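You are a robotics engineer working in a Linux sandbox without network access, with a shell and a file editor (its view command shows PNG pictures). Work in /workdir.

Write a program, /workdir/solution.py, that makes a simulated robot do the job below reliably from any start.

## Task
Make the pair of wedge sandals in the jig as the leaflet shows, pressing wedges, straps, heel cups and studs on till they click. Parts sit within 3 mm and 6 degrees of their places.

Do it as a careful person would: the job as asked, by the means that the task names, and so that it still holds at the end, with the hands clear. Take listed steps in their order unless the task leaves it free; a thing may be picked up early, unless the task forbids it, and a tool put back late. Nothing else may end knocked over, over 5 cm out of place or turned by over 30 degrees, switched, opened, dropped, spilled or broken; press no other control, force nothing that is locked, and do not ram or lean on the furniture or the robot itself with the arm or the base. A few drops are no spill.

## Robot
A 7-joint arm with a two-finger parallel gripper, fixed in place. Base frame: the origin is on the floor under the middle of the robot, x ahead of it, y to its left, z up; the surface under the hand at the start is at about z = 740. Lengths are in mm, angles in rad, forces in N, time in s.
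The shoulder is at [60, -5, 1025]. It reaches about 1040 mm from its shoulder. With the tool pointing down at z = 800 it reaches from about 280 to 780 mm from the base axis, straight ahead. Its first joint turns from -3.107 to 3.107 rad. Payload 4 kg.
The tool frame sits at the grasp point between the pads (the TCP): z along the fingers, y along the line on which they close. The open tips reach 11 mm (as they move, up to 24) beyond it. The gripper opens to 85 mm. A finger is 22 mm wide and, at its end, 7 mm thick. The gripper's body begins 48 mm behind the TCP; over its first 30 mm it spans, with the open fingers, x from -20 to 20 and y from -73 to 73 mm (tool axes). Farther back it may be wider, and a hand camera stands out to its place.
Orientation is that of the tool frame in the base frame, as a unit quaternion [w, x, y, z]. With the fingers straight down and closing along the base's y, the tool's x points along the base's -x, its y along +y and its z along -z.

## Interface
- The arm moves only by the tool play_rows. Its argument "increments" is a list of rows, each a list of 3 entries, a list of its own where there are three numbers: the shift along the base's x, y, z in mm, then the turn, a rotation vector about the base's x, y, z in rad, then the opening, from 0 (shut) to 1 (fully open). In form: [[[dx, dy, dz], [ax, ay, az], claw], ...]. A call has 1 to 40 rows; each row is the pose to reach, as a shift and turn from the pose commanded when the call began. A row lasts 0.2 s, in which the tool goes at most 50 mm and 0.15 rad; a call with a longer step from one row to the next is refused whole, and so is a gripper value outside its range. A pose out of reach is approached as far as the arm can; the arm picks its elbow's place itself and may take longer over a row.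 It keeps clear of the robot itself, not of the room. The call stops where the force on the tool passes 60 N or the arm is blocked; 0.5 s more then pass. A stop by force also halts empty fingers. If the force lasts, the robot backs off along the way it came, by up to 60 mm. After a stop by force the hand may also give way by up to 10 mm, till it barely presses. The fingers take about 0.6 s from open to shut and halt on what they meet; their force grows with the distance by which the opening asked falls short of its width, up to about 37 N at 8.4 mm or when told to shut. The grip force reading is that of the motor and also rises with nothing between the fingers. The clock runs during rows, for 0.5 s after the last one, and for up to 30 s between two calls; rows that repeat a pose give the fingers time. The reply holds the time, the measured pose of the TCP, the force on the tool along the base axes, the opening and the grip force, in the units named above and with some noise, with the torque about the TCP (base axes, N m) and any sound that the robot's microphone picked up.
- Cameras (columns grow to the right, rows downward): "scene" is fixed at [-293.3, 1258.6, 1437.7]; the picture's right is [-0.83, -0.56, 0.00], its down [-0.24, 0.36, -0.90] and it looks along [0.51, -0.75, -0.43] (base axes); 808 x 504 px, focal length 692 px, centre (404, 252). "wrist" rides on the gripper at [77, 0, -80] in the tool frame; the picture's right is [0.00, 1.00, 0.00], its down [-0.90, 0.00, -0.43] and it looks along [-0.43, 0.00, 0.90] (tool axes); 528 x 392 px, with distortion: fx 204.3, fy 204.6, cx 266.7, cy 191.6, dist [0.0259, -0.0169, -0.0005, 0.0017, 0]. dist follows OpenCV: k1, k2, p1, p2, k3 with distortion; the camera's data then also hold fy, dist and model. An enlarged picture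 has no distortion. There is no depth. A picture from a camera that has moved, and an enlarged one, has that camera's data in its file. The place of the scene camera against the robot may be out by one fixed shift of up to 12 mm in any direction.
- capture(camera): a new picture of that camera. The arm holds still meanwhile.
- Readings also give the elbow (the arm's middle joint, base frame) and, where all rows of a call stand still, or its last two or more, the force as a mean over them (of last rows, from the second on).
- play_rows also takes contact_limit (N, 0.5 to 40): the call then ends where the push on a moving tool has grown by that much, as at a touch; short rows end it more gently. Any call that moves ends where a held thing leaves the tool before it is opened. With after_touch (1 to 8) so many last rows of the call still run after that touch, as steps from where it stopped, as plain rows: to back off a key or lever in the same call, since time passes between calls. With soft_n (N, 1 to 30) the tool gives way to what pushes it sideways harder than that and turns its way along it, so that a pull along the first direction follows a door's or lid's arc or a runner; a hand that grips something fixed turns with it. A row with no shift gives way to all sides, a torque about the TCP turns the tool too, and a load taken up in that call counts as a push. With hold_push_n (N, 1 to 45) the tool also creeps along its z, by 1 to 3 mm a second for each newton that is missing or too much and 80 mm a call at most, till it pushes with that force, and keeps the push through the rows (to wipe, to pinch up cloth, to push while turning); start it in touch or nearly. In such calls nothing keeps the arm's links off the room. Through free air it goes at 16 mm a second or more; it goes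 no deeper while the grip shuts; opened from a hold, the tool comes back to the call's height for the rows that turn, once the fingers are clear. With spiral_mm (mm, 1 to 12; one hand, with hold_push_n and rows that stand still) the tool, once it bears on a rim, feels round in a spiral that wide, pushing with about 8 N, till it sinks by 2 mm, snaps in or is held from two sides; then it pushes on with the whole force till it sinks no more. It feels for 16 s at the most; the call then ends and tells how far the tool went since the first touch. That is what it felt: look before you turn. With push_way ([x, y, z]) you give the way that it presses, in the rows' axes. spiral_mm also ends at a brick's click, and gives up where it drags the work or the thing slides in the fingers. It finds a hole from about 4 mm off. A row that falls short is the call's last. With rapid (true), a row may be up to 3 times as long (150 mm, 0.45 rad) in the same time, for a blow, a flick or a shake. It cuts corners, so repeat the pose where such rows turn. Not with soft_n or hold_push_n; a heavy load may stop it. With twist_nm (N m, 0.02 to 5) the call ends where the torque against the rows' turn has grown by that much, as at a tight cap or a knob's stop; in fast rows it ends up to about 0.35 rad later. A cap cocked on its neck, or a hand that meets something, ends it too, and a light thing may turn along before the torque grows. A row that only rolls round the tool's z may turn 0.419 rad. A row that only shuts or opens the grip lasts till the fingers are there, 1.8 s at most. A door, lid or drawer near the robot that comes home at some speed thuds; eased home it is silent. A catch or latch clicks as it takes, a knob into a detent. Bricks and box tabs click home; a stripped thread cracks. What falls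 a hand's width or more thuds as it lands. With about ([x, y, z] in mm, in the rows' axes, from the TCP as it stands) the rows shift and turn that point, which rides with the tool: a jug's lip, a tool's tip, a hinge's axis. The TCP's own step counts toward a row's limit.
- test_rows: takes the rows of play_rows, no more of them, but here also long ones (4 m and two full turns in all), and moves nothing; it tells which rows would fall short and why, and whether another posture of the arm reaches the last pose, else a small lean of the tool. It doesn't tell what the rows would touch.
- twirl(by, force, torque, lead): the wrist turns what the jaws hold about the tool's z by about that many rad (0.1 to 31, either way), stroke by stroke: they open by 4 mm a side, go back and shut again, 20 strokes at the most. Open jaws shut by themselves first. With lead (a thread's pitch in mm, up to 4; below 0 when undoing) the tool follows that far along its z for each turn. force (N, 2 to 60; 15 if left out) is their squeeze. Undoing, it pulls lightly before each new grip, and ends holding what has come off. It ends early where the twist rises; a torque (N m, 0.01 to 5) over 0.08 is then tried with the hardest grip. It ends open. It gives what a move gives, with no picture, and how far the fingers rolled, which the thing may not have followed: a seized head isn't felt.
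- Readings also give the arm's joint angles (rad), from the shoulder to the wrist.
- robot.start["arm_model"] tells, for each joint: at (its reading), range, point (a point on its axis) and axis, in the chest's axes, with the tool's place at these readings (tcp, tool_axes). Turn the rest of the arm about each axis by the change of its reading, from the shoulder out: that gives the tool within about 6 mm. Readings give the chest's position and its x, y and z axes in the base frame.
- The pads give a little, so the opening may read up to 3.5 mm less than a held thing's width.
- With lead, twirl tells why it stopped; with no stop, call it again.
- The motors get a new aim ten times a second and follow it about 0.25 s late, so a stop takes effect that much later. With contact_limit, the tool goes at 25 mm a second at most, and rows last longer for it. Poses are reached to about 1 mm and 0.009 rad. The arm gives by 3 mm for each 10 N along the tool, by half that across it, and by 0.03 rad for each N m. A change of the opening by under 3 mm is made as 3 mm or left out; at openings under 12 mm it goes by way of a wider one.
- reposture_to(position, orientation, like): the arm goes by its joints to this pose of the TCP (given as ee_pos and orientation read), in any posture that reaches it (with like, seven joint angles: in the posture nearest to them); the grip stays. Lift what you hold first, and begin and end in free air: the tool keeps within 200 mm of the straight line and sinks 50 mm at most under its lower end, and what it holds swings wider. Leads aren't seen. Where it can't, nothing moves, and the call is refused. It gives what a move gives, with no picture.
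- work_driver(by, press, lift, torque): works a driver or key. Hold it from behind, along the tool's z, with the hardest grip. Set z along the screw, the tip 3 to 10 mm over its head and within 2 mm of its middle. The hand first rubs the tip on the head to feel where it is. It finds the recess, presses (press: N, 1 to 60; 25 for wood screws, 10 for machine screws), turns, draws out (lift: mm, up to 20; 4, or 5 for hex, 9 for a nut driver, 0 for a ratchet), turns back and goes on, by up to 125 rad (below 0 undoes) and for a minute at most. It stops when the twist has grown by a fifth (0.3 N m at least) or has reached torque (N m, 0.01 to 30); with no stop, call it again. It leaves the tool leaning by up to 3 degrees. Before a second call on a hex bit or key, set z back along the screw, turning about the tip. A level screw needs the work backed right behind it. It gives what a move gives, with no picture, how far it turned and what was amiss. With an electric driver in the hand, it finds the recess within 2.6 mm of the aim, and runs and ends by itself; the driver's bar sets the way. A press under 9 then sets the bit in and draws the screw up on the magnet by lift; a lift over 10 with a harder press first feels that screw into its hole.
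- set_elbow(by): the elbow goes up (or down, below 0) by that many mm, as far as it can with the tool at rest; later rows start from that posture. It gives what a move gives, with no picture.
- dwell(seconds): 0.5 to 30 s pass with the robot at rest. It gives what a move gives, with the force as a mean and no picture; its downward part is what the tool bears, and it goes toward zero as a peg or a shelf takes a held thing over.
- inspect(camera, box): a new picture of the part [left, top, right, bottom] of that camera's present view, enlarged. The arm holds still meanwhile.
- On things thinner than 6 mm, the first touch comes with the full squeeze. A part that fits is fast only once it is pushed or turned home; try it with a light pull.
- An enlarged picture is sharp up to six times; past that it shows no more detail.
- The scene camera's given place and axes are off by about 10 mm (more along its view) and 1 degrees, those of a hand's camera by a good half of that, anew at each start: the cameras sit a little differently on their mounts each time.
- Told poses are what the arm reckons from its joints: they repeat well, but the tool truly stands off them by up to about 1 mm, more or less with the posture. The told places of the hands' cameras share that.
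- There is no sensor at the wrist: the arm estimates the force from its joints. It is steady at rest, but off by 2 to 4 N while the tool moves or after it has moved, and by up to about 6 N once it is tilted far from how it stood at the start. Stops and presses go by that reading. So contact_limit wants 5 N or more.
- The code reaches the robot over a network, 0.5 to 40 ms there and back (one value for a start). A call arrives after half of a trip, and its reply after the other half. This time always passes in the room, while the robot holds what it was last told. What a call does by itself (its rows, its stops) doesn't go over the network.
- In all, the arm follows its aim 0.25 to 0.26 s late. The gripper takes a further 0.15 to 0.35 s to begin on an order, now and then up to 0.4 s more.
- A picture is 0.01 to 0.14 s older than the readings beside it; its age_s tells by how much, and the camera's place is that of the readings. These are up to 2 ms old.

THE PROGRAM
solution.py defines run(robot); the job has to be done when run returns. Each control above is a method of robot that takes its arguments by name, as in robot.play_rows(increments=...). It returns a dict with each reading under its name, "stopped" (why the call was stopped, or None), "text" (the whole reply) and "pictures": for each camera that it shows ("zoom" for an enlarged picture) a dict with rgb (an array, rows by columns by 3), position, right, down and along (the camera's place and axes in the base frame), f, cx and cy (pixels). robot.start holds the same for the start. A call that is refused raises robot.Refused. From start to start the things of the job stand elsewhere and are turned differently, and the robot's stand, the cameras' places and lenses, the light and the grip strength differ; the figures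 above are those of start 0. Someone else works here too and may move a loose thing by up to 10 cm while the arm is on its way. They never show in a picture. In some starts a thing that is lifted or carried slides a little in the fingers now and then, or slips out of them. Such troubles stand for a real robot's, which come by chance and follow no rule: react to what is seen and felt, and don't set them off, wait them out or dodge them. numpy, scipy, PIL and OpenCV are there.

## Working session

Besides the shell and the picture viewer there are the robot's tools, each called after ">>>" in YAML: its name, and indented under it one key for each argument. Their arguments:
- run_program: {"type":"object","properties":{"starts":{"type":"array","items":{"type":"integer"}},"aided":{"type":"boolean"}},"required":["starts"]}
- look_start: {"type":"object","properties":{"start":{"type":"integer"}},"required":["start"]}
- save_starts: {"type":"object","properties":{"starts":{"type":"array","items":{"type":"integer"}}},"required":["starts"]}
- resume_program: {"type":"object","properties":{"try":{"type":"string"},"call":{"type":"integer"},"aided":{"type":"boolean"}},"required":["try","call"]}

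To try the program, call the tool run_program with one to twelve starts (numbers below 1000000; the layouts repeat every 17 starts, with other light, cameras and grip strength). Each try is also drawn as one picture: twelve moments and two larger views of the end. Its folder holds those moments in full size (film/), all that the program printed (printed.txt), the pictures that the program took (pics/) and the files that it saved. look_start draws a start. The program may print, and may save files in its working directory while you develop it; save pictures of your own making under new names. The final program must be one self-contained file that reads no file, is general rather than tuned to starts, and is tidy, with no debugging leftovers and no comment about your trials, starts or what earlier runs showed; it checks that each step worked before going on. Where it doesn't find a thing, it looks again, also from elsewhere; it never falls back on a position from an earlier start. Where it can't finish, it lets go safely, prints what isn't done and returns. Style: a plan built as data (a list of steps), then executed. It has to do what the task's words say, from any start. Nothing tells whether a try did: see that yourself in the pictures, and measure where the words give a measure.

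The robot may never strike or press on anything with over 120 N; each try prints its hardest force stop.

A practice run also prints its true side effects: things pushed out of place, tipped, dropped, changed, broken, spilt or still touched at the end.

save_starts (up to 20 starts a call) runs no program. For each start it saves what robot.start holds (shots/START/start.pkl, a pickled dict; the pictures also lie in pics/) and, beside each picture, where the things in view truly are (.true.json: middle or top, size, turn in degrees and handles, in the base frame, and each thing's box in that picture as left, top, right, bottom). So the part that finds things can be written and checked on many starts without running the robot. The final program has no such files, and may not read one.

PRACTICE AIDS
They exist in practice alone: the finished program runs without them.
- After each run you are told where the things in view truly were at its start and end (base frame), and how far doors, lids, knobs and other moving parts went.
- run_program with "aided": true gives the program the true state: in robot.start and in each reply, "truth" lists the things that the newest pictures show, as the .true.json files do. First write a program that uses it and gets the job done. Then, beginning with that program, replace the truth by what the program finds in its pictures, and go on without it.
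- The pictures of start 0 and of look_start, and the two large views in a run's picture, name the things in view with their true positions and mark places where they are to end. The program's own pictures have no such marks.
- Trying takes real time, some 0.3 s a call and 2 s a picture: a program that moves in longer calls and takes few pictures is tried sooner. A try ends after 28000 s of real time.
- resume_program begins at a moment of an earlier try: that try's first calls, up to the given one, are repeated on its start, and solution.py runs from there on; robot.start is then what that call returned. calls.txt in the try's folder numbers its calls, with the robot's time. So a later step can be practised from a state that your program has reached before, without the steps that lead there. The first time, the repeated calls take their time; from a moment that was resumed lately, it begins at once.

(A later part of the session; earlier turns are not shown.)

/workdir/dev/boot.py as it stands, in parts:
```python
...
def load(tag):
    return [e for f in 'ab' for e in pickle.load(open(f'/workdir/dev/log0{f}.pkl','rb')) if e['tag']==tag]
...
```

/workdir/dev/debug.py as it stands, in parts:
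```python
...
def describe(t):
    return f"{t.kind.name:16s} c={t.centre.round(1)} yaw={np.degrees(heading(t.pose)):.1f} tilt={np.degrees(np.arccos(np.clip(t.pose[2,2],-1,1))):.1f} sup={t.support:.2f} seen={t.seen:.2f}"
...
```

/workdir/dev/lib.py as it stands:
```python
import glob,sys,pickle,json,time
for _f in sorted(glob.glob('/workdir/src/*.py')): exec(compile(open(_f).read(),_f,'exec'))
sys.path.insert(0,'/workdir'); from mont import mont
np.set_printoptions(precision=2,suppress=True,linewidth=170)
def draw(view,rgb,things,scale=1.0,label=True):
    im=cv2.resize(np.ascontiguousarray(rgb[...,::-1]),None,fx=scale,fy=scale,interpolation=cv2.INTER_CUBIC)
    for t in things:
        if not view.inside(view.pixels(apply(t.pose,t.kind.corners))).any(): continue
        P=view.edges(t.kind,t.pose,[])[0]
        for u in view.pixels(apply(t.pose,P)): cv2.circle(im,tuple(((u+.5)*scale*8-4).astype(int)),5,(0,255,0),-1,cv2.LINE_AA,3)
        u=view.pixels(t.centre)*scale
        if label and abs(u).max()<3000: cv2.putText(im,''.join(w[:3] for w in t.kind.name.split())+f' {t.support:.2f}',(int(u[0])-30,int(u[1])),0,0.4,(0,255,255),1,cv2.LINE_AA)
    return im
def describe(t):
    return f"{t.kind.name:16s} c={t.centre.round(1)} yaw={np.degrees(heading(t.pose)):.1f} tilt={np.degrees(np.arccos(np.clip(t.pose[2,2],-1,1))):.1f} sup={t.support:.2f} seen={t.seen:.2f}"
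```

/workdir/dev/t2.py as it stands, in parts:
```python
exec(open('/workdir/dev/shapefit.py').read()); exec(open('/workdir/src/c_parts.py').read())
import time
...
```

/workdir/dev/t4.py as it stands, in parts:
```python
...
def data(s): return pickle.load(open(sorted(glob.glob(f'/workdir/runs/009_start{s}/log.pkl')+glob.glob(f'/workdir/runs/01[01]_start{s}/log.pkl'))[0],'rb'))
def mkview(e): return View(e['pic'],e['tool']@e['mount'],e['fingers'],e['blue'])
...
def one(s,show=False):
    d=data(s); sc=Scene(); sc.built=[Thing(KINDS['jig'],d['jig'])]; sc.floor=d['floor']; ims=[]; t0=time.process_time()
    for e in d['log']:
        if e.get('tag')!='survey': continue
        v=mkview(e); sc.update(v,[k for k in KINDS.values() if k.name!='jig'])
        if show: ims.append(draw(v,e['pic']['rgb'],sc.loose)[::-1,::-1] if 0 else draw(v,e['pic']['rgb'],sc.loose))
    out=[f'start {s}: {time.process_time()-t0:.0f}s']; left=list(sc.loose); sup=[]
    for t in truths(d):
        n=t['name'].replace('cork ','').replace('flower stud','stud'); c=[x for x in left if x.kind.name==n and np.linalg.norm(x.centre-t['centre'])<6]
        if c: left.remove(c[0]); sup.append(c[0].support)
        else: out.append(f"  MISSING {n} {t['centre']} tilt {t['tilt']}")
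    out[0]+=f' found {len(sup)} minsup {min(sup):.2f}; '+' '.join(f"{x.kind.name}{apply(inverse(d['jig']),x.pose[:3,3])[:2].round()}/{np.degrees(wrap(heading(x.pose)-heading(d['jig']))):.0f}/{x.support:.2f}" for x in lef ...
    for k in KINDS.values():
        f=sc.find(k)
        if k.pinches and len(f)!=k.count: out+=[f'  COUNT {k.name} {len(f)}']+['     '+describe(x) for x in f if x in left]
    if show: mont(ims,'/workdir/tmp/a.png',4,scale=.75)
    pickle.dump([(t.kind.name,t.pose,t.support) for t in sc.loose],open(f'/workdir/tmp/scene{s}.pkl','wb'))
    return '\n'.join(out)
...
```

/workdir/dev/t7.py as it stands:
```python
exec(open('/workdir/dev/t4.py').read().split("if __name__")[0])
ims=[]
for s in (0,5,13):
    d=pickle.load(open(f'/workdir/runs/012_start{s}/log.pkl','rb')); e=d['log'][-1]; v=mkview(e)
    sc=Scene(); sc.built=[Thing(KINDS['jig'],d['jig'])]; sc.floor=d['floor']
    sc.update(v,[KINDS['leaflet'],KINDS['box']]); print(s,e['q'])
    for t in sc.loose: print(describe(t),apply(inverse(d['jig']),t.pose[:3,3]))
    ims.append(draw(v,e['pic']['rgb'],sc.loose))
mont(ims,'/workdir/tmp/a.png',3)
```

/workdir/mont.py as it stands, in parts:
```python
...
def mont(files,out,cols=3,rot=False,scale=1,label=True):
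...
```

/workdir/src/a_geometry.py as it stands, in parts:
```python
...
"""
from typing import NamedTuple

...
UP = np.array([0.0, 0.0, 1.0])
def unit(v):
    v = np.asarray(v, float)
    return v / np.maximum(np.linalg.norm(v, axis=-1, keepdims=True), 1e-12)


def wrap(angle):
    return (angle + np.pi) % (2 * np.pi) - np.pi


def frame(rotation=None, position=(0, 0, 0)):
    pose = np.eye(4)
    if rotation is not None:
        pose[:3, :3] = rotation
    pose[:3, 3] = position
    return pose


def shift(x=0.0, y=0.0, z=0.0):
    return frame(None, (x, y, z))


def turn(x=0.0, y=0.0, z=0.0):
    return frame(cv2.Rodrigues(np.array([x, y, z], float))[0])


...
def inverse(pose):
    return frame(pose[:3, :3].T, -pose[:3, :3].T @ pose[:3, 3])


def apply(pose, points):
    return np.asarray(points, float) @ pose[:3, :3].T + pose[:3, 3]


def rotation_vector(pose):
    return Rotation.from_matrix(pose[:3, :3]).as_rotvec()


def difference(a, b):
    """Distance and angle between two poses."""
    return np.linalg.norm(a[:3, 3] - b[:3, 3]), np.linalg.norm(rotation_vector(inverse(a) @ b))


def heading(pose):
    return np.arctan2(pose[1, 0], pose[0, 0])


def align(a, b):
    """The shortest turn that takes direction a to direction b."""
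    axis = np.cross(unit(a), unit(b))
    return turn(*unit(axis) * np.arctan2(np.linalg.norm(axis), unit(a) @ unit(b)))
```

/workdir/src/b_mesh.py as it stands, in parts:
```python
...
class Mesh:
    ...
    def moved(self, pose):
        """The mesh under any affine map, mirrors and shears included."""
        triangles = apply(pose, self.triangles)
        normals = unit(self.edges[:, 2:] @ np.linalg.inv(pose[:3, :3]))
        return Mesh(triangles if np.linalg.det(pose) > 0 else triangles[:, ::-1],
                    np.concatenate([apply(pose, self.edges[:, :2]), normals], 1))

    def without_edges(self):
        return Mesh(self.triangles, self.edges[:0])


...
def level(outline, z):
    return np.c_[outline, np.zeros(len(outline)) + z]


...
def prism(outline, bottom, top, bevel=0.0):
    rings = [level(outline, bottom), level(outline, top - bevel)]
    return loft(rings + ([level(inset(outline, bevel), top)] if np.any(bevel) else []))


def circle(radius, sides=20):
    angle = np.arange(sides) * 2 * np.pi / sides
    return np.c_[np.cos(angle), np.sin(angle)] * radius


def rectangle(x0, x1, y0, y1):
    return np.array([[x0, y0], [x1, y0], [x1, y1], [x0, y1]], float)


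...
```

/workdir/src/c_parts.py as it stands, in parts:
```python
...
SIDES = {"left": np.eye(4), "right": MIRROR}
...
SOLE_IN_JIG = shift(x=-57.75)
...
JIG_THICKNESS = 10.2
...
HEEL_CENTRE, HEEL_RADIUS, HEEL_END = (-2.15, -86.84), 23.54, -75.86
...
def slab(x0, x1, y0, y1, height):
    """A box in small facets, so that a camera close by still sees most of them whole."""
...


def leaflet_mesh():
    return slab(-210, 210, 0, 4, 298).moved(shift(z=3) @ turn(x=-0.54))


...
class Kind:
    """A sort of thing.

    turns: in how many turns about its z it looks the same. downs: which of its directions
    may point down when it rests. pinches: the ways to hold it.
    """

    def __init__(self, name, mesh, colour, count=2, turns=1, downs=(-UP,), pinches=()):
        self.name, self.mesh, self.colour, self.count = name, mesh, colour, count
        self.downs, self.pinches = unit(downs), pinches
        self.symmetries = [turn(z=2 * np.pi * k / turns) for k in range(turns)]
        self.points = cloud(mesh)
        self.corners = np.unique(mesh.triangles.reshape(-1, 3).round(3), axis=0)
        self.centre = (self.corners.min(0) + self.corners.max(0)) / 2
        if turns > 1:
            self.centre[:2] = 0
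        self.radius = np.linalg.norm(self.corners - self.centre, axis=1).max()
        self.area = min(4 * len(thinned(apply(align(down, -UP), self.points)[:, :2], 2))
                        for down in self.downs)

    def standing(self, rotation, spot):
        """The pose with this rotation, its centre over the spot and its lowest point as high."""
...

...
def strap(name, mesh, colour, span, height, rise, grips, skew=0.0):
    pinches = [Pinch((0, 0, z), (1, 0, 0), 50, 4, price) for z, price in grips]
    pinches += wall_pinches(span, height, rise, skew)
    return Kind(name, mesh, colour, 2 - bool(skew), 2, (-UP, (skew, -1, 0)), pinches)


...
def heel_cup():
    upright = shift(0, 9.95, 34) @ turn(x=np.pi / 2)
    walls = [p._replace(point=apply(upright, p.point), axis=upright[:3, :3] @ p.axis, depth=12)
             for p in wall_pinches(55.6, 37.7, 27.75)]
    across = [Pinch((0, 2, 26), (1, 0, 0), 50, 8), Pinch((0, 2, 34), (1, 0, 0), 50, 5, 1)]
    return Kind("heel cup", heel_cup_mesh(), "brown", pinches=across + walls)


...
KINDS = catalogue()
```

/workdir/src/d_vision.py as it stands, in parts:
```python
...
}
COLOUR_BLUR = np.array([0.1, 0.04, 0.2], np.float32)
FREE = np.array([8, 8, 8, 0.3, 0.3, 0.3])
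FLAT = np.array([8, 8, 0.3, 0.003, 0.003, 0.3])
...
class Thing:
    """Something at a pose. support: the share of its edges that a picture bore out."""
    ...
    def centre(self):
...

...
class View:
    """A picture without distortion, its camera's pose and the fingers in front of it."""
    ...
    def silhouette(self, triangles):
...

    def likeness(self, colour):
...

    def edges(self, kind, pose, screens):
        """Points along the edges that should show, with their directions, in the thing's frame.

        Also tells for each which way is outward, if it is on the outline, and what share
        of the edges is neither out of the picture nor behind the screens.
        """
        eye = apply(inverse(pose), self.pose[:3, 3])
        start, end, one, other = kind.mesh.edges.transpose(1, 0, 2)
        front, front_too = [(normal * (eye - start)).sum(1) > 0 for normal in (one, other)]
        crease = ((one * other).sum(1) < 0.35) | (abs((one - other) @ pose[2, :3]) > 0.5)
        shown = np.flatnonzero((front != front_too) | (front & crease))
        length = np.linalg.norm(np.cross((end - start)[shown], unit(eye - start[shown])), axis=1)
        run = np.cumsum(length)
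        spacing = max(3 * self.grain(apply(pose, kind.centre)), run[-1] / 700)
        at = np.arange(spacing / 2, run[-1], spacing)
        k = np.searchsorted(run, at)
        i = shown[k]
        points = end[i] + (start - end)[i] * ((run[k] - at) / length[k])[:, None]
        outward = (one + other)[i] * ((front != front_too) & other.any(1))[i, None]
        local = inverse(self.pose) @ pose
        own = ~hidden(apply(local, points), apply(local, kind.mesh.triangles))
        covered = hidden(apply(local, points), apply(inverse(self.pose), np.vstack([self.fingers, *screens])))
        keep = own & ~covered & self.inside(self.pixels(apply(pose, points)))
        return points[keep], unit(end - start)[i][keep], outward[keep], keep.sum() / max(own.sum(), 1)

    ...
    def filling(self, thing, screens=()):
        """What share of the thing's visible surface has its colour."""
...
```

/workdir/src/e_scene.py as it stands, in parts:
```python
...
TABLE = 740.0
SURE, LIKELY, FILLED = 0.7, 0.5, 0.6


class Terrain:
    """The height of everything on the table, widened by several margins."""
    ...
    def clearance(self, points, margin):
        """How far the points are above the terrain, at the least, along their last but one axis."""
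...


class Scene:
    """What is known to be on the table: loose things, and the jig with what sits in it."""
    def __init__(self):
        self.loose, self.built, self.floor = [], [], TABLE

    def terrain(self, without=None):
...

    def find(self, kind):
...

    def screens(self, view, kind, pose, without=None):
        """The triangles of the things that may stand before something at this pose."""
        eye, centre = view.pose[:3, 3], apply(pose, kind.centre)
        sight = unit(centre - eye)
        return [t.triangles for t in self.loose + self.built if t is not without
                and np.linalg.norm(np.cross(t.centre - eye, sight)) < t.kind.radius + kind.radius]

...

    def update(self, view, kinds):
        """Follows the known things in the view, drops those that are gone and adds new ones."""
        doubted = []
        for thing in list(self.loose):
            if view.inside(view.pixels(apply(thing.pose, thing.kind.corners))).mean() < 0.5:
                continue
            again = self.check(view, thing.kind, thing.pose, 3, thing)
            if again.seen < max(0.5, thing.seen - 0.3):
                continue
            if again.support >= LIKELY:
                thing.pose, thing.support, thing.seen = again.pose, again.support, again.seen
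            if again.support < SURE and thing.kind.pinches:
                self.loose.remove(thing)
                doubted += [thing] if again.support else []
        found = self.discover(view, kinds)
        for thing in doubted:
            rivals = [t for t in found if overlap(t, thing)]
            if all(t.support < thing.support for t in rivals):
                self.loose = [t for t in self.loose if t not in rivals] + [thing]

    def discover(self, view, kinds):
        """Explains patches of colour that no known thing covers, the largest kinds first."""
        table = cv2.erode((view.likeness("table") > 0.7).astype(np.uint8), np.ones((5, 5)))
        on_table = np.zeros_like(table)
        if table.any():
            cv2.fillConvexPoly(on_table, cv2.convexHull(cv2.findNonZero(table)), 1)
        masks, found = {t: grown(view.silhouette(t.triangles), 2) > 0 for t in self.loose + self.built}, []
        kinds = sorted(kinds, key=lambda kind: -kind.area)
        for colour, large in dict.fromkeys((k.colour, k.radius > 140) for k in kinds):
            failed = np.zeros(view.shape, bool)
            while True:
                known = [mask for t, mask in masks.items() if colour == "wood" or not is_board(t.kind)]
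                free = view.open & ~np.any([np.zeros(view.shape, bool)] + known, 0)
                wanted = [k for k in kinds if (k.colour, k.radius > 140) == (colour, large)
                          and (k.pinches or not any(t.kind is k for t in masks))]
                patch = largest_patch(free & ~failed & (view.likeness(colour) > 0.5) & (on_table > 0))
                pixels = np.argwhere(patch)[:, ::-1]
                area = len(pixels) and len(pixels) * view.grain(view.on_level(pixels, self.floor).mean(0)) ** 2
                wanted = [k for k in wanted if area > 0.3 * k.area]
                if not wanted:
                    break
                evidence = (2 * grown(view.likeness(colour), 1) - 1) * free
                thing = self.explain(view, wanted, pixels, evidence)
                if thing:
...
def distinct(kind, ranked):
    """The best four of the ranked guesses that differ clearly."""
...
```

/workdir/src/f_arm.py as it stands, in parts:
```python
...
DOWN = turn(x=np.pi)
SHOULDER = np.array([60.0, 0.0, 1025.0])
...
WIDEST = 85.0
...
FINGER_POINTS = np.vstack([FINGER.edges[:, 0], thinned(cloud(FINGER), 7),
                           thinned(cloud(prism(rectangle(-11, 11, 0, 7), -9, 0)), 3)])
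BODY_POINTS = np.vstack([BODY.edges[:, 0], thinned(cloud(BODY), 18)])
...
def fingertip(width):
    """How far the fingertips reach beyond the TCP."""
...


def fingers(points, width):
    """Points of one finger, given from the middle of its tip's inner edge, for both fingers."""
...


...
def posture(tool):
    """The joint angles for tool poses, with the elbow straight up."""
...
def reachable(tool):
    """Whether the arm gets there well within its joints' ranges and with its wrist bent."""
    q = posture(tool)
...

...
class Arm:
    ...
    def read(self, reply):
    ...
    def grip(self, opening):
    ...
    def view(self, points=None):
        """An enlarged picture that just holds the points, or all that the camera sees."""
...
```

View /workdir/tmp/a.png

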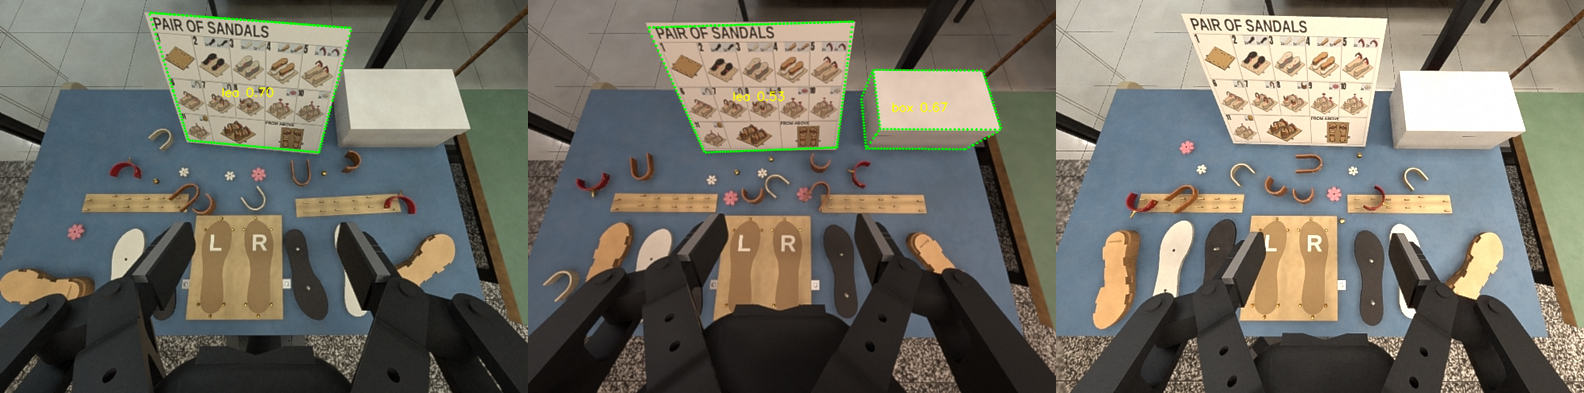

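```bash
cd /workdir; python3 - <<'E'
p='src/e_scene.py'; s=open(p).read()
s=s.replace("""                free = view.open & ~np.any([np.zeros(view.shape, bool)] + known, 0)
""","""                free = view.open & (on_table > 0) & ~np.any([np.zeros(view.shape, bool)] + known, 0)
""").replace(" & (view.likeness(colour) > 0.5) & (on_table > 0))"," & (view.likeness(colour) > 0.5))")
open(p,'w').write(s)
p='dev/t7.py'; s=open(p).read()
s=s.replace("ims=[]","""ims=[]
_f=View.fit
def fit(self,kind,guess,spread,reach,screens=()):
    t=_f(self,kind,guess,spread,reach,screens); print('   ',kind.name,apply(inverse(d['jig']),guess[:3,3]).round(),round(np.degrees(wrap(heading(guess)-heading(d['jig'])))),'->',apply(inverse(d['jig']),t.pose[:3,3]).round(),round(np.degrees(wrap(heading(t.pose)-heading(d['jig'])))),'%.2f %.2f'%(t.support,self.filling(t))); return t
View.fit=fit""")
open(p,'w').write(s)
E
python3 dev/t7.py
```

```text
    leaflet [215. 416. -12.] 168 -> [216. 413. -12.] 166 0.24 0.94
    leaflet [ 92. 369. -11.] 178 -> [ 92. 369. -11.] 178 0.26 0.73
    leaflet [130. 426. -12.] 163 -> [129. 425. -12.] 163 0.26 0.93
    leaflet [153. 417. -12.] 173 -> [153. 420. -11.] 174 0.34 0.97
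    box [ -7. 442. -11.] 175 -> [ -1. 444. -11.] 174 0.36 0.92
    box [ -7. 420. -11.] 161 -> [ -9. 419. -11.] 161 0.19 0.83
    box [ -7. 426. -11.] -156 -> [ -3. 429. -11.] -157 0.23 0.82
    box [-23. 420. -11.] -175 -> [-22. 422. -11.] -175 0.21 0.77
    box [ -1. 444. -11.] 174 -> [  1. 444. -11.] 174 0.39 0.92
    leaflet [153. 419. -12.] 174 -> [153. 420. -11.] 174 0.33 0.97
    leaflet [129. 425. -12.] 163 -> [129. 423. -12.] 163 0.28 0.92
0 [ 0.5  -0.15  0.57  1.79  0.03  0.78  0.08]
    leaflet [ -2. 491. -11.] 176 -> [ -5. 491. -11.] 177 0.31 0.97
    leaflet [ -2. 321. -11.] 1 -> [ -2. 335. -11.] 2 0.49 0.93
    leaflet [ -3. 445. -11.] -164 -> [ -1. 445. -11.] -166 0.17 0.92
    leaflet [ -2. 459. -11.] 166 -> [ -5. 458. -11.] 167 0.24 0.97
    box [-67. 432. -10.] -178 -> [-67. 435. -10.] -179 0.25 0.91
    box [-52. 417. -10.] 173 -> [-49. 418. -10.] 173 0.18 0.86
    box [-60. 432. -10.] -154 -> [-57. 432. -10.] -155 0.19 0.88
    box [-71. 413. -10.] -168 -> [-66. 414. -10.] -167 0.24 0.78
    leaflet [ -2. 335. -11.] 2 -> [ -2. 338. -11.] 2 0.51 0.93
    leaflet [ -5. 491. -11.] 177 -> [ -4. 492. -11.] 178 0.34 0.97
    box [-67. 435. -10.] -179 -> [-66. 435. -10.] -179 0.25 0.90
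    box [465. 438. -10.] -178 -> [462. 443. -10.] -180 0.69 0.98
    box [461. 419. -10.] -168 -> [460. 420. -10.] -169 0.19 0.87
    box [407. 457. -10.] 92 -> [402. 456. -10.] 92 0.17 0.82
    box [453. 426. -10.] 168 -> [457. 431. -10.] 174 0.25 0.93
    box [462. 443. -10.] -180 -> [462. 443. -10.] 180 0.68 0.98
    box [457. 431. -10.] 174 -> [460. 435. -10.] 176 0.34 0.95
    box [460. 420. -10.] -169 -> [460. 423. -10.] -170 0.21 0.88
5 [-0.19  0.16 -0.8   1.61 -0.04  0.74  0.24]
leaflet          c=[683.9 623.2 868. ] yaw=-42.6 tilt=0.0 sup=0.51 seen=1.00 [ -1.65 337.76 -10.98]
box              c=[1033.9  314.1  794.1] yaw=135.1 tilt=0.1 sup=0.68 seen=1.00 [461.63 443.08  -9.88]
    leaflet [ -9. 493. -12.] 176 -> [-11. 490. -12.] 178 0.26 0.95
    leaflet [ 10. 461. -12.] -169 -> [ 10. 463. -12.] -171 0.18 0.92
    leaflet [  5. 336. -12.] 1 -> [  8. 344. -12.] 1 0.18 0.89
    leaflet [-20. 308. -12.] -13 -> [-23. 312. -12.] -15 0.22 0.78
    box [-45. 454. -11.] 178 -> [-43. 456. -11.] 179 0.31 0.93
    box [-41. 427. -11.] 163 -> [-39. 427. -11.] 162 0.21 0.85
    box [-49. 411. -11.] 149 -> [-45. 412. -11.] 149 0.13 0.79
    box [-45. 454. -11.] -154 -> [-44. 453. -11.] -155 0.24 0.88
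    box [-43. 456. -11.] 179 -> [-43. 456. -11.] 179 0.32 0.93
    leaflet [-11. 490. -12.] 178 -> [-11. 489. -12.] 179 0.27 0.95
    box [-44. 453. -11.] -155 -> [-45. 453. -11.] -155 0.24 0.88
    leaflet [331. 375. -12.] -179 -> [334. 370. -12.] 179 0.22 0.74
    leaflet [450. 396. -12.] -174 -> [447. 393. -12.] -173 0.22 0.76
    leaflet [469. 370. -12.] 171 -> [471. 371. -12.] 171 0.12 0.64
    leaflet [359. 391. -12.] 167 -> [358. 391. -12.] 167 0.12 0.73
    box [465. 439. -11.] -178 -> [462. 445. -11.] -180 0.70 0.57
    box [462. 445. -11.] -180 -> [462. 445. -11.] -180 0.69 0.57
    leaflet [334. 370. -12.] 179 -> [336. 369. -12.] 178 0.29 0.71
    leaflet [447. 393. -12.] -173 -> [448. 391. -12.] -173 0.22 0.76
13 [-0.57 -0.02 -0.95  1.75 -0.39  0.78  0.59]
```

```bash
cd /workdir; cat > dev/t8.py <<'E'
exec(open('/workdir/dev/t4.py').read().split("if __name__")[0])
ims=[]
for s,p in ((0,(33.6,349.4,-6)),(5,(-1,339,2.5)),(13,(8,344,3))):
    d=pickle.load(open(f'/workdir/runs/012_start{s}/log.pkl','rb')); e=d['log'][-1]; v=mkview(e)
    k=KINDS['leaflet']; g=d['jig']@shift(p[0],p[1],-10.2)@turn(z=np.radians(p[2]))
    for r in (30,15,8): t=v.fit(k,g,FREE*2,r); g=t.pose
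    rel=inverse(d['jig'])@g; print(s,t.support,rel[:3,3],np.degrees(rotation_vector(rel)))
    ims.append(draw(v,e['pic']['rgb'],[t],3)[:520,300:1560])
mont(ims,'/workdir/tmp/a.png',1,scale=.8)
E
python3 dev/t8.py
```

```text
0 0.9704057835468469 [ 30.18 339.45  -4.66] [-0.   -0.12 -5.99]
5 0.9672432603666603 [ -4.02 334.57  -3.69] [-0.01 -0.16  0.6 ]
13 0.9706879538333356 [  3.92 353.47  -3.97] [ 0.13 -0.28 -1.45]
```

View /workdir/tmp/a.png

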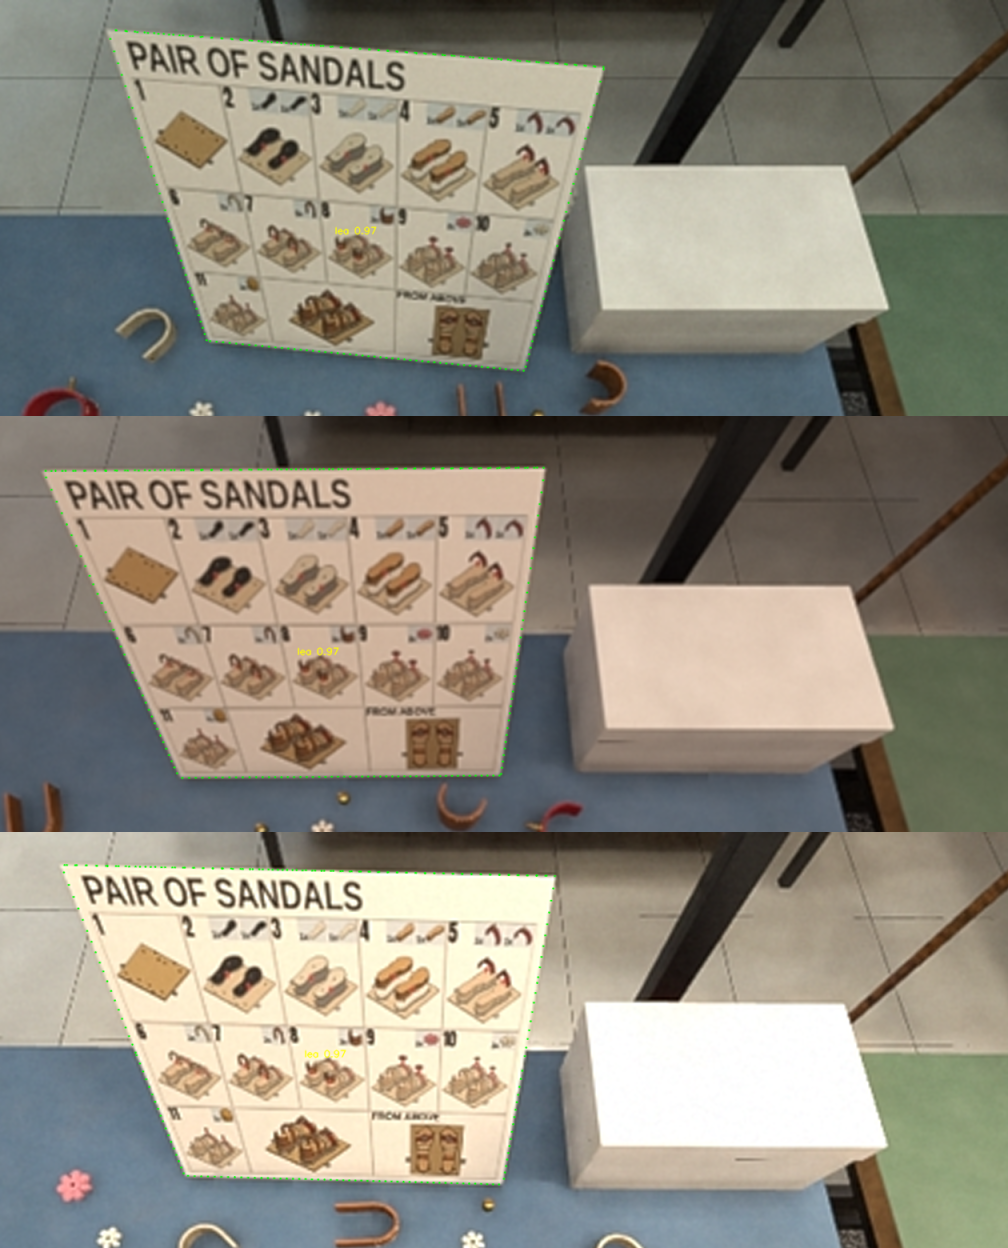

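```bash
cd /workdir; python3 - <<'E'
p='src/c_parts.py'; s=open(p).read()
s=s.replace("    return slab(-210, 210, 0, 4, 298).moved(shift(z=3) @ turn(x=-0.54))","    foot = prism(rectangle(-180, 180, 10, 150), 0, 3).without_edges()\n    return slab(-210, 210, 0, 4, 298).moved(shift(z=9.1) @ turn(x=-0.54)) + foot")
open(p,'w').write(s)
p='src/d_vision.py'; s=open(p).read()
s=s.replace('''    def edges(self, kind, pose, screens):''','''    def table_top(self):
        """The mask of the table with all that is on it."""
        table = cv2.erode((self.likeness("table") > 0.7).astype(np.uint8), np.ones((5, 5)))
        if table.any():
            cv2.fillConvexPoly(table, cv2.convexHull(cv2.findNonZero(table)), 1)
        return self.open & (table > 0)

    def edges(self, kind, pose, screens):''')
s+='''
    def search(self, kind, guesses):
        """The best fit of a large thing to some rough guesses, if one is good."""
        fits = []
        for _, pose in distinct(kind, guesses):
            for reach in (28, 12, 4):
                thing = self.fit(kind, pose, 2 * FREE, reach)
                pose = thing.pose
            fits.append(thing)
        return max((t for t in fits if t.support > LIKELY and t.seen > 0.4), key=lambda t: t.support, default=None)
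'''
s=s.replace("COLOUR_BLUR =","SURE, LIKELY, FILLED = 0.7, 0.5, 0.6\nCOLOUR_BLUR =")
open(p,'w').write(s)
p='src/e_scene.py'; s=open(p).read()
s=s.replace("SURE, LIKELY, FILLED = 0.7, 0.5, 0.6\n","")
a=s.index("        table = cv2.erode("); b=s.index("        masks, found =")
s=s[:a]+"        table_top = view.table_top()\n"+s[b:]
s=s.replace("free = view.open & (on_table > 0) & ~","free = table_top & ~").replace("self.built","self.fixed")
s=s.replace('''    def update(self, view, kinds):''','''    def furnish(self, view, jig):
        """Finds the leaflet and the shoe box behind the jig, which the hand has to keep clear of."""
        evidence = (1 - 2 * view.likeness("table")) * view.table_top()
        for kind in (KINDS["leaflet"], KINDS["box"]):
            guesses = [(score, pose) for x in range(-600, 601, 200)
                       for score, pose in view.guesses(kind, evidence, apply(jig, [x, 430, -JIG_THICKNESS]), 130)
                       if any(abs(heading(inverse(jig) @ pose @ s)) < 0.7 for s in kind.symmetries)]
            thing = view.search(kind, sorted(guesses, key=lambda item: -item[0]))
            if thing:
                self.fixed.append(thing)
                evidence = evidence * (1 - view.silhouette(thing.triangles))

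    def update(self, view, kinds):''')
open(p,'w').write(s)
p='dev/t7.py'; s=open(p).read()
s=s.replace("sc.built","sc.fixed").replace("sc.update(v,[KINDS['leaflet'],KINDS['box']])","t0=time.time(); sc.furnish(v,d['jig']); print(time.time()-t0)").replace("sc.loose","sc.fixed[1:]").replace("View.fit=fit","")
open(p,'w').write(s)
E
sed -i 's/sc.built/sc.fixed/' dev/t4.py; python3 dev/t7.py
```

```text
1.614091157913208
0 [ 0.5  -0.15  0.57  1.79  0.03  0.78  0.08]
leaflet          c=[875.4  11.9 872.5] yaw=-96.0 tilt=0.1 sup=0.97 seen=1.00 [ 30.22 339.43 -10.73]
box              c=[ 906.3 -415.4  788. ] yaw=90.0 tilt=1.7 sup=0.86 seen=1.00 [465.6  449.83 -17.94]
1.6664743423461914
5 [-0.19  0.16 -0.8   1.61 -0.04  0.74  0.24]
leaflet          c=[681.3 621.5 871.7] yaw=-44.2 tilt=0.1 sup=0.97 seen=1.00 [ -4.   334.55  -9.78]
box              c=[1042.7  313.4  786. ] yaw=134.9 tilt=1.9 sup=0.85 seen=1.00 [468.79 450.6  -17.9 ]
1.662367820739746
13 [-0.57 -0.02 -0.95  1.75 -0.39  0.78  0.59]
leaflet          c=[667.8 590.8 872.9] yaw=-46.4 tilt=0.4 sup=0.97 seen=1.00 [  3.92 353.48 -10.06]
box              c=[1007.5  276.7  788.5] yaw=134.9 tilt=2.2 sup=0.87 seen=1.00 [467.87 450.78 -17.21]
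```

```bash
cd /workdir; python3 - <<'E'
p='src/d_vision.py'; s=open(p).read()
s=s.replace("def search(self, kind, guesses):","def search(self, kind, guesses, spread):").replace("self.fit(kind, pose, 2 * FREE, reach)\n                pose = thing.pose","self.fit(kind, pose, 2 * spread, reach)\n                pose = thing.pose")
open(p,'w').write(s)
p='src/e_scene.py'; s=open(p).read()
s=s.replace("sorted(guesses, key=lambda item: -item[0]))\n            if thing:","sorted(guesses, key=lambda item: -item[0]), FLAT)\n            if thing:")
open(p,'w').write(s)
E
python3 dev/t7.py
cat > src/g_planner.py <<'E'

# ------------------------------------------------------------------------------- planner

LEANS = np.radians([0, 15, -15, 30, -30, 45, -45, 60, -60])
PAD, TIP_GAP, SIDE_GAP, HOP = 11.0, 0.6, 5.0, 6.0


class Grasp(NamedTuple):
    """The tool's pose in a thing's frame, with the thing's width between the pads."""
    pose: np.ndarray
    width: float
    price: float
    to_seat: bool

    @property
    def opening(self):
        return np.clip(self.width + 2 * SIDE_GAP, 13, WIDEST)


def grasps_on(kind, pose, floor):
    """All ways to take a thing that lies at this pose, with the fingertips off the floor."""
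    found, points = [], apply(pose, kind.points[::1 + len(kind.points) // 15000])
    for pinch in kind.pinches:
        point, y = apply(pose, pinch.point), pose[:3, :3] @ unit(pinch.axis)
        if abs(y[2]) > 0.5:
            continue
        near = points[abs((points - point) @ y) < pinch.reach] - point
        for lean in LEANS:
            z = apply(turn(*y * lean), unit(y * y[2] - UP))
            x = np.cross(y, z) * (-1 if np.cross(y, z)[2] > 0 else 1)
            room = point[2] - floor - TIP_GAP - abs(y[2]) * min(pinch.reach, kind.radius)
            side = np.clip((room + pinch.depth * z[2]) / max(-x[2], 1e-6), min(pinch.depth, PAD), PAD)
            share = min(1, room / -(pinch.depth * z[2] + side * x[2]))
            if share < 0.5:
                continue
            tips = share * (pinch.depth * z + side * x) - PAD * x if lean else share * pinch.depth * z
            held = near[(abs((near - tips) @ x) < PAD) & ((near - tips) @ z < 0)] @ y
            if len(held) < 10 or np.ptp(held) > WIDEST - 5:
                continue
            position = point + tips + y * (held.min() + held.max()) / 2 - z * fingertip(np.ptp(held))
            found += [Grasp(inverse(pose) @ frame(np.c_[np.cross(way, z), way, z], position), np.ptp(held),
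                            pinch.price + 6 * (1 - share), pinch.to_seat) for way in (y, -y)]
    return found


def prices(kind, grasps, poses, terrain):
    """The price of each grasp on a thing at each of the poses, which are all tilted alike."""
    held = np.array([grasp.pose for grasp in grasps])
    tools = np.array(poses)[:, None] @ held
    opened = fingers(FINGER_POINTS, np.array([grasp.opening for grasp in grasps]))
    shut = fingers(FINGER_POINTS, np.array([grasp.width for grasp in grasps]))

    def placed(tool, points):
        return points @ tool[:, :3, :3].transpose(0, 2, 1) + tool[:, None, :3, 3]

    itself = Terrain([Thing(kind, poses[0])], terrain.floor)
    fine = (itself.clearance(placed(tools[0], opened), 1) > 0) & (itself.clearance(placed(tools[0], BODY_POINTS), 1) > 4)
    fine = fine & reachable(tools) & reachable(shift(z=70) @ tools)
    result = np.full(fine.shape, np.inf)
    for row, tool, chosen in zip(result, tools, fine):
        if chosen.any():
            tool = tool[chosen]
            tips, body = placed(tool, np.hstack([opened[chosen], shut[chosen]])), placed(tool, BODY_POINTS)
            q = posture(tool)
            price = (3 * (terrain.clearance(tips, 4) < 0) + 1.0 * (terrain.clearance(tips, 8) < 0)
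                     + 1.0 * (terrain.clearance(body, 22) < 15) + 2 * np.arccos(-tool[:, 2, 2].clip(-1, 1)) ** 2
                     + 0.1 * abs(q[:, 6]) + 2 * (q[:, 5] < 0.4) + 2 * (q[:, 5] > 1.75) + 2 * (q[:, 3] < 0.45))
            row[chosen] = np.where((terrain.clearance(tips, 1) > 0) & (terrain.clearance(body, 8) > 5), price, np.inf)
    return result


class Route:
    """The cheapest way to get a part to its seat, by way of resting places where it needs a new grip."""

    def __init__(self, kind, seat, spots, terrain):
        self.kind, self.terrain = kind, terrain
        self.seats = [seat @ symmetry for symmetry in kind.symmetries]
        self.rests = [[kind.standing(turn(z=yaw) @ align(down, -UP) @ symmetry, spot)
                       for spot in spots for yaw in np.arange(12) * np.pi / 6]
                      for down in kind.downs
                      for symmetry in (kind.symmetries if abs(down[2]) < 0.5 else [np.eye(4)])] if len(spots) else []

    def seating(self, grasps):
        """The price of seating the part in each grasp, for each of its like positions."""
        lean = np.arccos([np.clip(-grasp.pose[2, 2], -1, 1) for grasp in grasps])
        allowed = np.array([grasp.to_seat for grasp in grasps]) & (lean < self.kind.seat_lean)
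        return np.where(allowed, prices(self.kind, grasps, self.seats, self.terrain) + 12 * lean ** 2, np.inf)

    def moves(self, poses, hops):
        """The grasps on a part at these poses, and the price of each at each pose and for each goal after."""
        grasps = grasps_on(self.kind, poses[0], self.terrain.floor)
        taking = prices(self.kind, grasps, poses, self.terrain) + [grasp.price for grasp in grasps]
        useful = np.isfinite(taking).any(0)
        grasps, taking = [grasp for grasp, use in zip(grasps, useful) if use], taking[:, useful]
        if not grasps:
            return grasps, taking, np.zeros((1, 0))
        onward = [self.seating(grasps)]
        for n, rests in enumerate(self.rests if hops else []):
            onward.append(prices(self.kind, grasps, rests, self.terrain) + HOP + self.remaining(n, hops - 1)[:, None])
        return grasps, taking, np.vstack(onward)

    @cache
    def remaining(self, n, hops):
        """The price of the way on from each resting pose of one sort."""
        _, taking, onward = self.moves(self.rests[n], hops)
        return (taking + onward.min(0)).min(1, initial=np.inf)

    def first_move(self, pose, tool):
        """The price of the whole way, the first grasp and where it takes the part, and whether that is the seat."""
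        best = np.inf, None, None, False
        for hops in range(3):
            if best[0] > hops * HOP:
                grasps, taking, onward = self.moves([pose], hops)
                if not grasps:
                    break
                total = taking + onward + [0.4 * difference(tool, pose @ grasp.pose)[1] for grasp in grasps]
                goal, n = np.unravel_index(np.argmin(total), total.shape)
                if total[goal, n] < best[0]:
                    best = total[goal, n], grasps[n], sum(self.rests, self.seats)[goal], goal < len(self.seats)
        return best
E
sed -i 's/^from typing import NamedTuple/from functools import cache\nfrom typing import NamedTuple/' src/a_geometry.py
python3 - <<'E'
p='/workdir/src/c_parts.py'; s=open(p).read()
s=s.replace("downs=(-UP,), pinches=()):","downs=(-UP,), pinches=(), seat_lean=0.3):").replace("self.downs, self.pinches = unit(downs), pinches","self.downs, self.pinches, self.seat_lean = unit(downs), pinches, seat_lean")
s=s.replace("(-UP, (skew, -1, 0)), pinches)","(-UP, (skew, -1, 0)), pinches, 0.15)").replace("pinches=across + walls)","pinches=across + walls, seat_lean=0.15)")
s=s.replace("may point down when it rests. pinches: the ways to hold it.","may point down when it rests. pinches: the ways to hold it. seat_lean: how far the\n    fingers may lean while they put it on the sandal.")
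s+='''

class Step(NamedTuple):
    """A part goes to its seat in the jig's frame, aimed by the part `base` that is there already.

    entry: how high over the seat it meets the pins or notches that guide it.
    """
    title: str
    kind: Kind
    seat: np.ndarray
    base: Kind
    entry: float
    clicks: bool


LEAFLET = (
    ("{} outsole", (0, 0, 0), "jig", 7.2, False),
    ("{} midsole", (0, 0, 8), "jig", 17, False),
    ("{} wedge", (0, 0, 17), "jig", 8, True),
    ("{} toe strap", (0.66, 62.92, 24.52), "{} wedge", 10.1, True),
    ("narrow strap", (-4.67, 13.03, 24.52), "{} wedge", 15.3, True),
    ("instep strap", (-4.6, -33.88, 24.52), "{} wedge", 24.8, True),
    ("heel cup", (*HEEL_CENTRE, 42.62), "{} wedge", 10, True),
    ("large flower", (0.66, 62.92, 69.27), "{} toe strap", 19.5, False),
    ("small flower", (0.66, 62.92, 76.06), "{} toe strap", 12.7, False),
    ("stud", (0.66, 62.92, 82.18), "{} toe strap", 6.6, True),
)
PLAN = [Step(f"{side} {name.removeprefix('{} ')}", KINDS[name.format(side)],
             mirror @ SOLE_IN_JIG @ shift(*seat) @ mirror, KINDS[base.format(side)], entry, clicks)
        for name, seat, base, entry, clicks in LEAFLET for side, mirror in SIDES.items()]
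'''
open(p,'w').write(s)
E
cat > dev/t9.py <<'E'
# offline planning over saved scenes
exec(open('/workdir/dev/t4.py').read().split("if __name__")[0])
def plan(s):
    d=data(s); sc=Scene(); J=d['jig']; sc.floor=d['floor']; out=[]; t00=time.process_time()
    sc.fixed=[Thing(KINDS['jig'],J),Thing(KINDS['box'],J@shift(461,444,-10.2)),Thing(KINDS['leaflet'],J@shift(0,345,-10.2))]
    for n,p,su in pickle.load(open(f'/workdir/tmp/scene{s}.pkl','rb')):
        c=apply(inverse(J),p[:3,3])
        if n in('box','leaflet') or (c[1]>335 and -230<c[0]<640) : continue
        sc.loose.append(Thing(KINDS[n],p,su))
    for st in PLAN:
        c=sc.find(st.kind); seat=J@st.seat
        if not c: out.append(f'{st.title}: none'); sc.fixed.append(Thing(st.kind,seat)); continue
        th=c[0]; msg=''; t0=time.process_time()
        for hop in range(4):
            ter=sc.terrain(th); r=Route(st.kind,seat,sc.spots(J,st.kind,ter),ter); price,g,goal,done=r.first_move(th.pose,DOWN)
            if g is None: msg+=f' NO ROUTE at r={np.hypot(*(th.centre[:2]-[60,0])):.0f} '+describe(th); break
            msg+=f' [{price:.1f} w{g.width:.0f} {np.degrees(np.arccos(-(th.pose@g.pose)[2,2].clip(-1,1))):.0f}>{np.degrees(np.arccos(-(goal@g.pose)[2,2].clip(-1,1))):.0f}]'; th.pose=goal
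            if done: break
        sc.loose.remove(th); sc.fixed.append(Thing(st.kind,seat))
        if V or 'NO' in msg or hop>1 or (hop and 'strap' not in st.title): out.append(f'  {st.title}:{msg} {time.process_time()-t0:.1f}s')
    return f'start {s} {time.process_time()-t00:.0f}s\n'+'\n'.join(out)
S=[int(a) for a in sys.argv[1:]] or range(17); V=len(S)==1
import multiprocessing as mp
with mp.Pool(2) as p:
    for o in p.imap(plan,S): print(o,flush=True)
E
python3 - <<'E'
p='/workdir/src/e_scene.py'; s=open(p).read()
s=s.replace('''    def screens(self, view''','''    def spots(self, jig, kind, terrain):
        """Free places beside the jig to rest a part: the roomiest on either side."""
        ring = np.vstack([level(circle(r, 40), terrain.floor + 0.5) for r in np.arange(0, kind.radius + 120, 15)])
        found = []
        for side in (-1, 1):
            places = apply(jig, [(side * x, y, -JIG_THICKNESS) for x in range(210, 520, 20) for y in range(-60, 61, 20)])
            places[:, 2] = terrain.floor
            blocked = terrain.clearance((places * [1, 1, 0])[:, None, None] + ring[:, None], 8) < 0
            room = np.where(blocked, np.linalg.norm(ring[:, :2], axis=1), kind.radius + 120).min(1) - kind.radius
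            best = np.argmax(room - 0.25 * abs(np.linalg.norm((places - SHOULDER)[:, :2], axis=1) - 560))
            found += [places[best]] if room[best] > 0 else []
        return found

    def screens(self, view''')
open(p,'w').write(s)
E
python3 dev/t9.py 0
```

```text
1.5458455085754395
0 [ 0.5  -0.15  0.57  1.79  0.03  0.78  0.08]
leaflet          c=[875.1  11.9 872.7] yaw=-96.0 tilt=0.1 sup=0.97 seen=1.00 [ 30.21 339.23 -10.51]
box              c=[ 900.4 -409.8  795.4] yaw=90.4 tilt=0.7 sup=0.78 seen=1.00 [459.48 442.94 -10.52]
1.5052857398986816
5 [-0.19  0.16 -0.8   1.61 -0.04  0.74  0.24]
leaflet          c=[681.5 621.6 871.5] yaw=-44.1 tilt=0.1 sup=0.97 seen=1.00 [ -3.98 334.73  -9.95]
box              c=[1033.7  314.   793.5] yaw=135.5 tilt=0.7 sup=0.74 seen=1.00 [461.34 443.41 -10.47]
1.5406701564788818
13 [-0.57 -0.02 -0.95  1.75 -0.39  0.78  0.59]
leaflet          c=[668.1 590.9 872.7] yaw=-46.3 tilt=0.3 sup=0.96 seen=1.00 [  3.94 353.46 -10.09]
box              c=[999.8 277.6 795.3] yaw=135.6 tilt=0.6 sup=0.74 seen=1.00 [461.27 444.51 -10.51]multiprocessing.pool.RemoteTraceback: 
"""
Traceback (most recent call last):
  File "/workdir/dev/t9.py", line 15, in plan
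    ter=sc.terrain(th); r=Route(st.kind,seat,sc.spots(J,st.kind,ter),ter); price,g,goal,done=r.first_move(th.pose,DOWN)
                                                                                             ~~~~~~~~~~~~^^^^^^^^^^^^^^
  File "/workdir/src/g_planner.py", line 113, in first_move
    grasps, taking, onward = self.moves([pose], hops)
                             ~~~~~~~~~~^^^^^^^^^^^^^^
  File "/workdir/src/g_planner.py", line 92, in moves
    taking = prices(self.kind, grasps, poses, self.terrain) + [grasp.price for grasp in grasps]
             ~~~~~~^^^^^^^^^^^^^^^^^^^^^^^^^^^^^^^^^^^^^^^^
  File "/workdir/src/g_planner.py", line 58, in prices
    fine = fine & reachable(tools) & reachable(shift(z=70) @ tools)
                  ~~~~~~~~~^^^^^^^
  File "/workdir/src/f_arm.py", line 59, in reachable
    q = posture(tool)
  File "/workdir/src/f_arm.py", line 46, in posture
    m = Rotation.from_euler("ZY", np.stack([q1, q2 + q4], -1)).inv().as_matrix() @ tool[..., :3, :3]
        ~~~~~~~~~~~~~~~~~~~^^^^^^^^^^^^^^^^^^^^^^^^^^^^^^^^^^^
  File "scipy/spatial/transform/_rotation.pyx", line 1428, in scipy.spatial.transform._rotation.Rotation.from_euler
  File "scipy/spatial/transform/_rotation.pyx", line 541, in scipy.spatial.transform._rotation._format_angles
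ValueError: Expected `angles` to be at most 2-dimensional with width equal to number of axes specified, got (1, 96, 2) for shape
"""

The above exception was the direct cause of the following exception:

Traceback (most recent call last):
  File "/workdir/dev/t9.py", line 25, in <module>
    for o in p.imap(plan,S): print(o,flush=True)
             ~~~~~~^^^^^^^^
ValueError: Expected `angles` to be at most 2-dimensional with width equal to number of axes specified, got (1, 96, 2) for shape
```

```bash
cd /workdir; python3 - <<'E'
p='/workdir/src/f_arm.py'; s=open(p).read()
s=s.replace("""    m = Rotation.from_euler("ZY", np.stack([q1, q2 + q4], -1)).inv().as_matrix() @ tool[..., :3, :3]
""","""    forearm = Rotation.from_euler("ZY", np.stack([q1, q2 + q4], -1).reshape(-1, 2))
    m = forearm.inv().as_matrix().reshape(*q1.shape, 3, 3) @ tool[..., :3, :3]
""")
open(p,'w').write(s)
E
python3 dev/t9.py 0
```

```text
multiprocessing.pool.RemoteTraceback: 
"""
Traceback (most recent call last):
  File "/workdir/dev/t9.py", line 15, in plan
    ter=sc.terrain(th); r=Route(st.kind,seat,sc.spots(J,st.kind,ter),ter); price,g,goal,done=r.first_move(th.pose,DOWN)
                                                                                             ~~~~~~~~~~~~^^^^^^^^^^^^^^
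  File "/workdir/src/g_planner.py", line 113, in first_move
    grasps, taking, onward = self.moves([pose], hops)
                             ~~~~~~~~~~^^^^^^^^^^^^^^
  File "/workdir/src/g_planner.py", line 92, in moves
    taking = prices(self.kind, grasps, poses, self.terrain) + [grasp.price for grasp in grasps]
             ~~~~~~^^^^^^^^^^^^^^^^^^^^^^^^^^^^^^^^^^^^^^^^
  File "/workdir/src/g_planner.py", line 49, in prices
    tools = np.array(poses)[:, None] @ held
            ~~~~~~~~~~~~~~~~~~~~~~~~~^~~~~~
ValueError: matmul: Input operand 1 has a mismatch in its core dimension 0, with gufunc signature (n?,k),(k,m?)->(n?,m?) (size 0 is different from 4)
"""

The above exception was the direct cause of the following exception:

Traceback (most recent call last):
  File "/workdir/dev/t9.py", line 25, in <module>
    for o in p.imap(plan,S): print(o,flush=True)
             ~~~~~~^^^^^^^^
ValueError: matmul: Input operand 1 has a mismatch in its core dimension 0, with gufunc signature (n?,k),(k,m?)->(n?,m?) (size 0 is different from 4)
```

```bash
cd /workdir; python3 - <<'E'
p='/workdir/src/g_planner.py'; s=open(p).read()
s=s.replace("""        near = points[abs((points - point) @ y) < pinch.reach] - point
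""","""        near = points[abs((points - point) @ y) < pinch.reach] - point
        between = near[np.linalg.norm(np.cross(near, y), axis=1) < 4] @ y
        room = point[2] - floor - TIP_GAP - abs(y[2]) * (np.ptp(between) / 2 + SIDE_GAP + 7)
""").replace("""            room = point[2] - floor - TIP_GAP - abs(y[2]) * min(pinch.reach, kind.radius)
""","").replace("if share < 0.5:","if share < 0.35:")
s=s.replace("""        taking = prices(self.kind, grasps, poses, self.terrain) + [grasp.price for grasp in grasps]
""","""        if not grasps:
            return grasps, np.zeros((len(poses), 0)), np.zeros((1, 0))
        taking = prices(self.kind, grasps, poses, self.terrain) + [grasp.price for grasp in grasps]
""")
open(p,'w').write(s)
E
python3 dev/t9.py 0
```

```text
start 0 51s
  left outsole: [1.1 w54 2>1] 0.2s
  right outsole: [2.4 w54 0>0] 0.2s
  left midsole: [0.1 w54 0>0] 0.2s
  right midsole: [0.1 w54 0>0] 0.1s
  left wedge: [0.7 w54 0>0] 0.2s
  right wedge: [0.5 w54 0>0] 0.2s
  left toe strap: [23.2 w7 18>18] [14.4 w75 60>30] [0.5 w75 0>0] 7.5s
  right toe strap: [23.2 w6 19>14] [14.9 w75 60>30] [0.4 w75 0>0] 7.6s
  left narrow strap: [16.3 w60 0>0] [10.2 w60 45>45] [0.1 w60 0>0] 10.1s
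  right narrow strap: [23.6 w5 45>45] [10.5 w60 30>60] [0.3 w60 0>0] 8.8s
  left instep strap: [11.6 w53 30>60] [0.6 w53 0>0] 3.2s
  right instep strap: [13.6 w53 30>60] [0.6 w53 0>0] 7.7s
  left heel cup: [0.5 w56 0>0] 0.2s
  right heel cup: [9.4 w8 15>15] [0.2 w56 0>0] 1.4s
  left large flower: [0.2 w44 0>0] 0.3s
  right large flower: [0.1 w44 0>0] 0.3s
  left small flower: [1.6 w30 0>0] 0.2s
  right small flower: [13.4 w31 0>1] [1.7 w30 0>0] 2.1s
  left stud: [1.1 w15 0>0] 0.2s
  right stud: [1.1 w15 0>0] 0.2s
```

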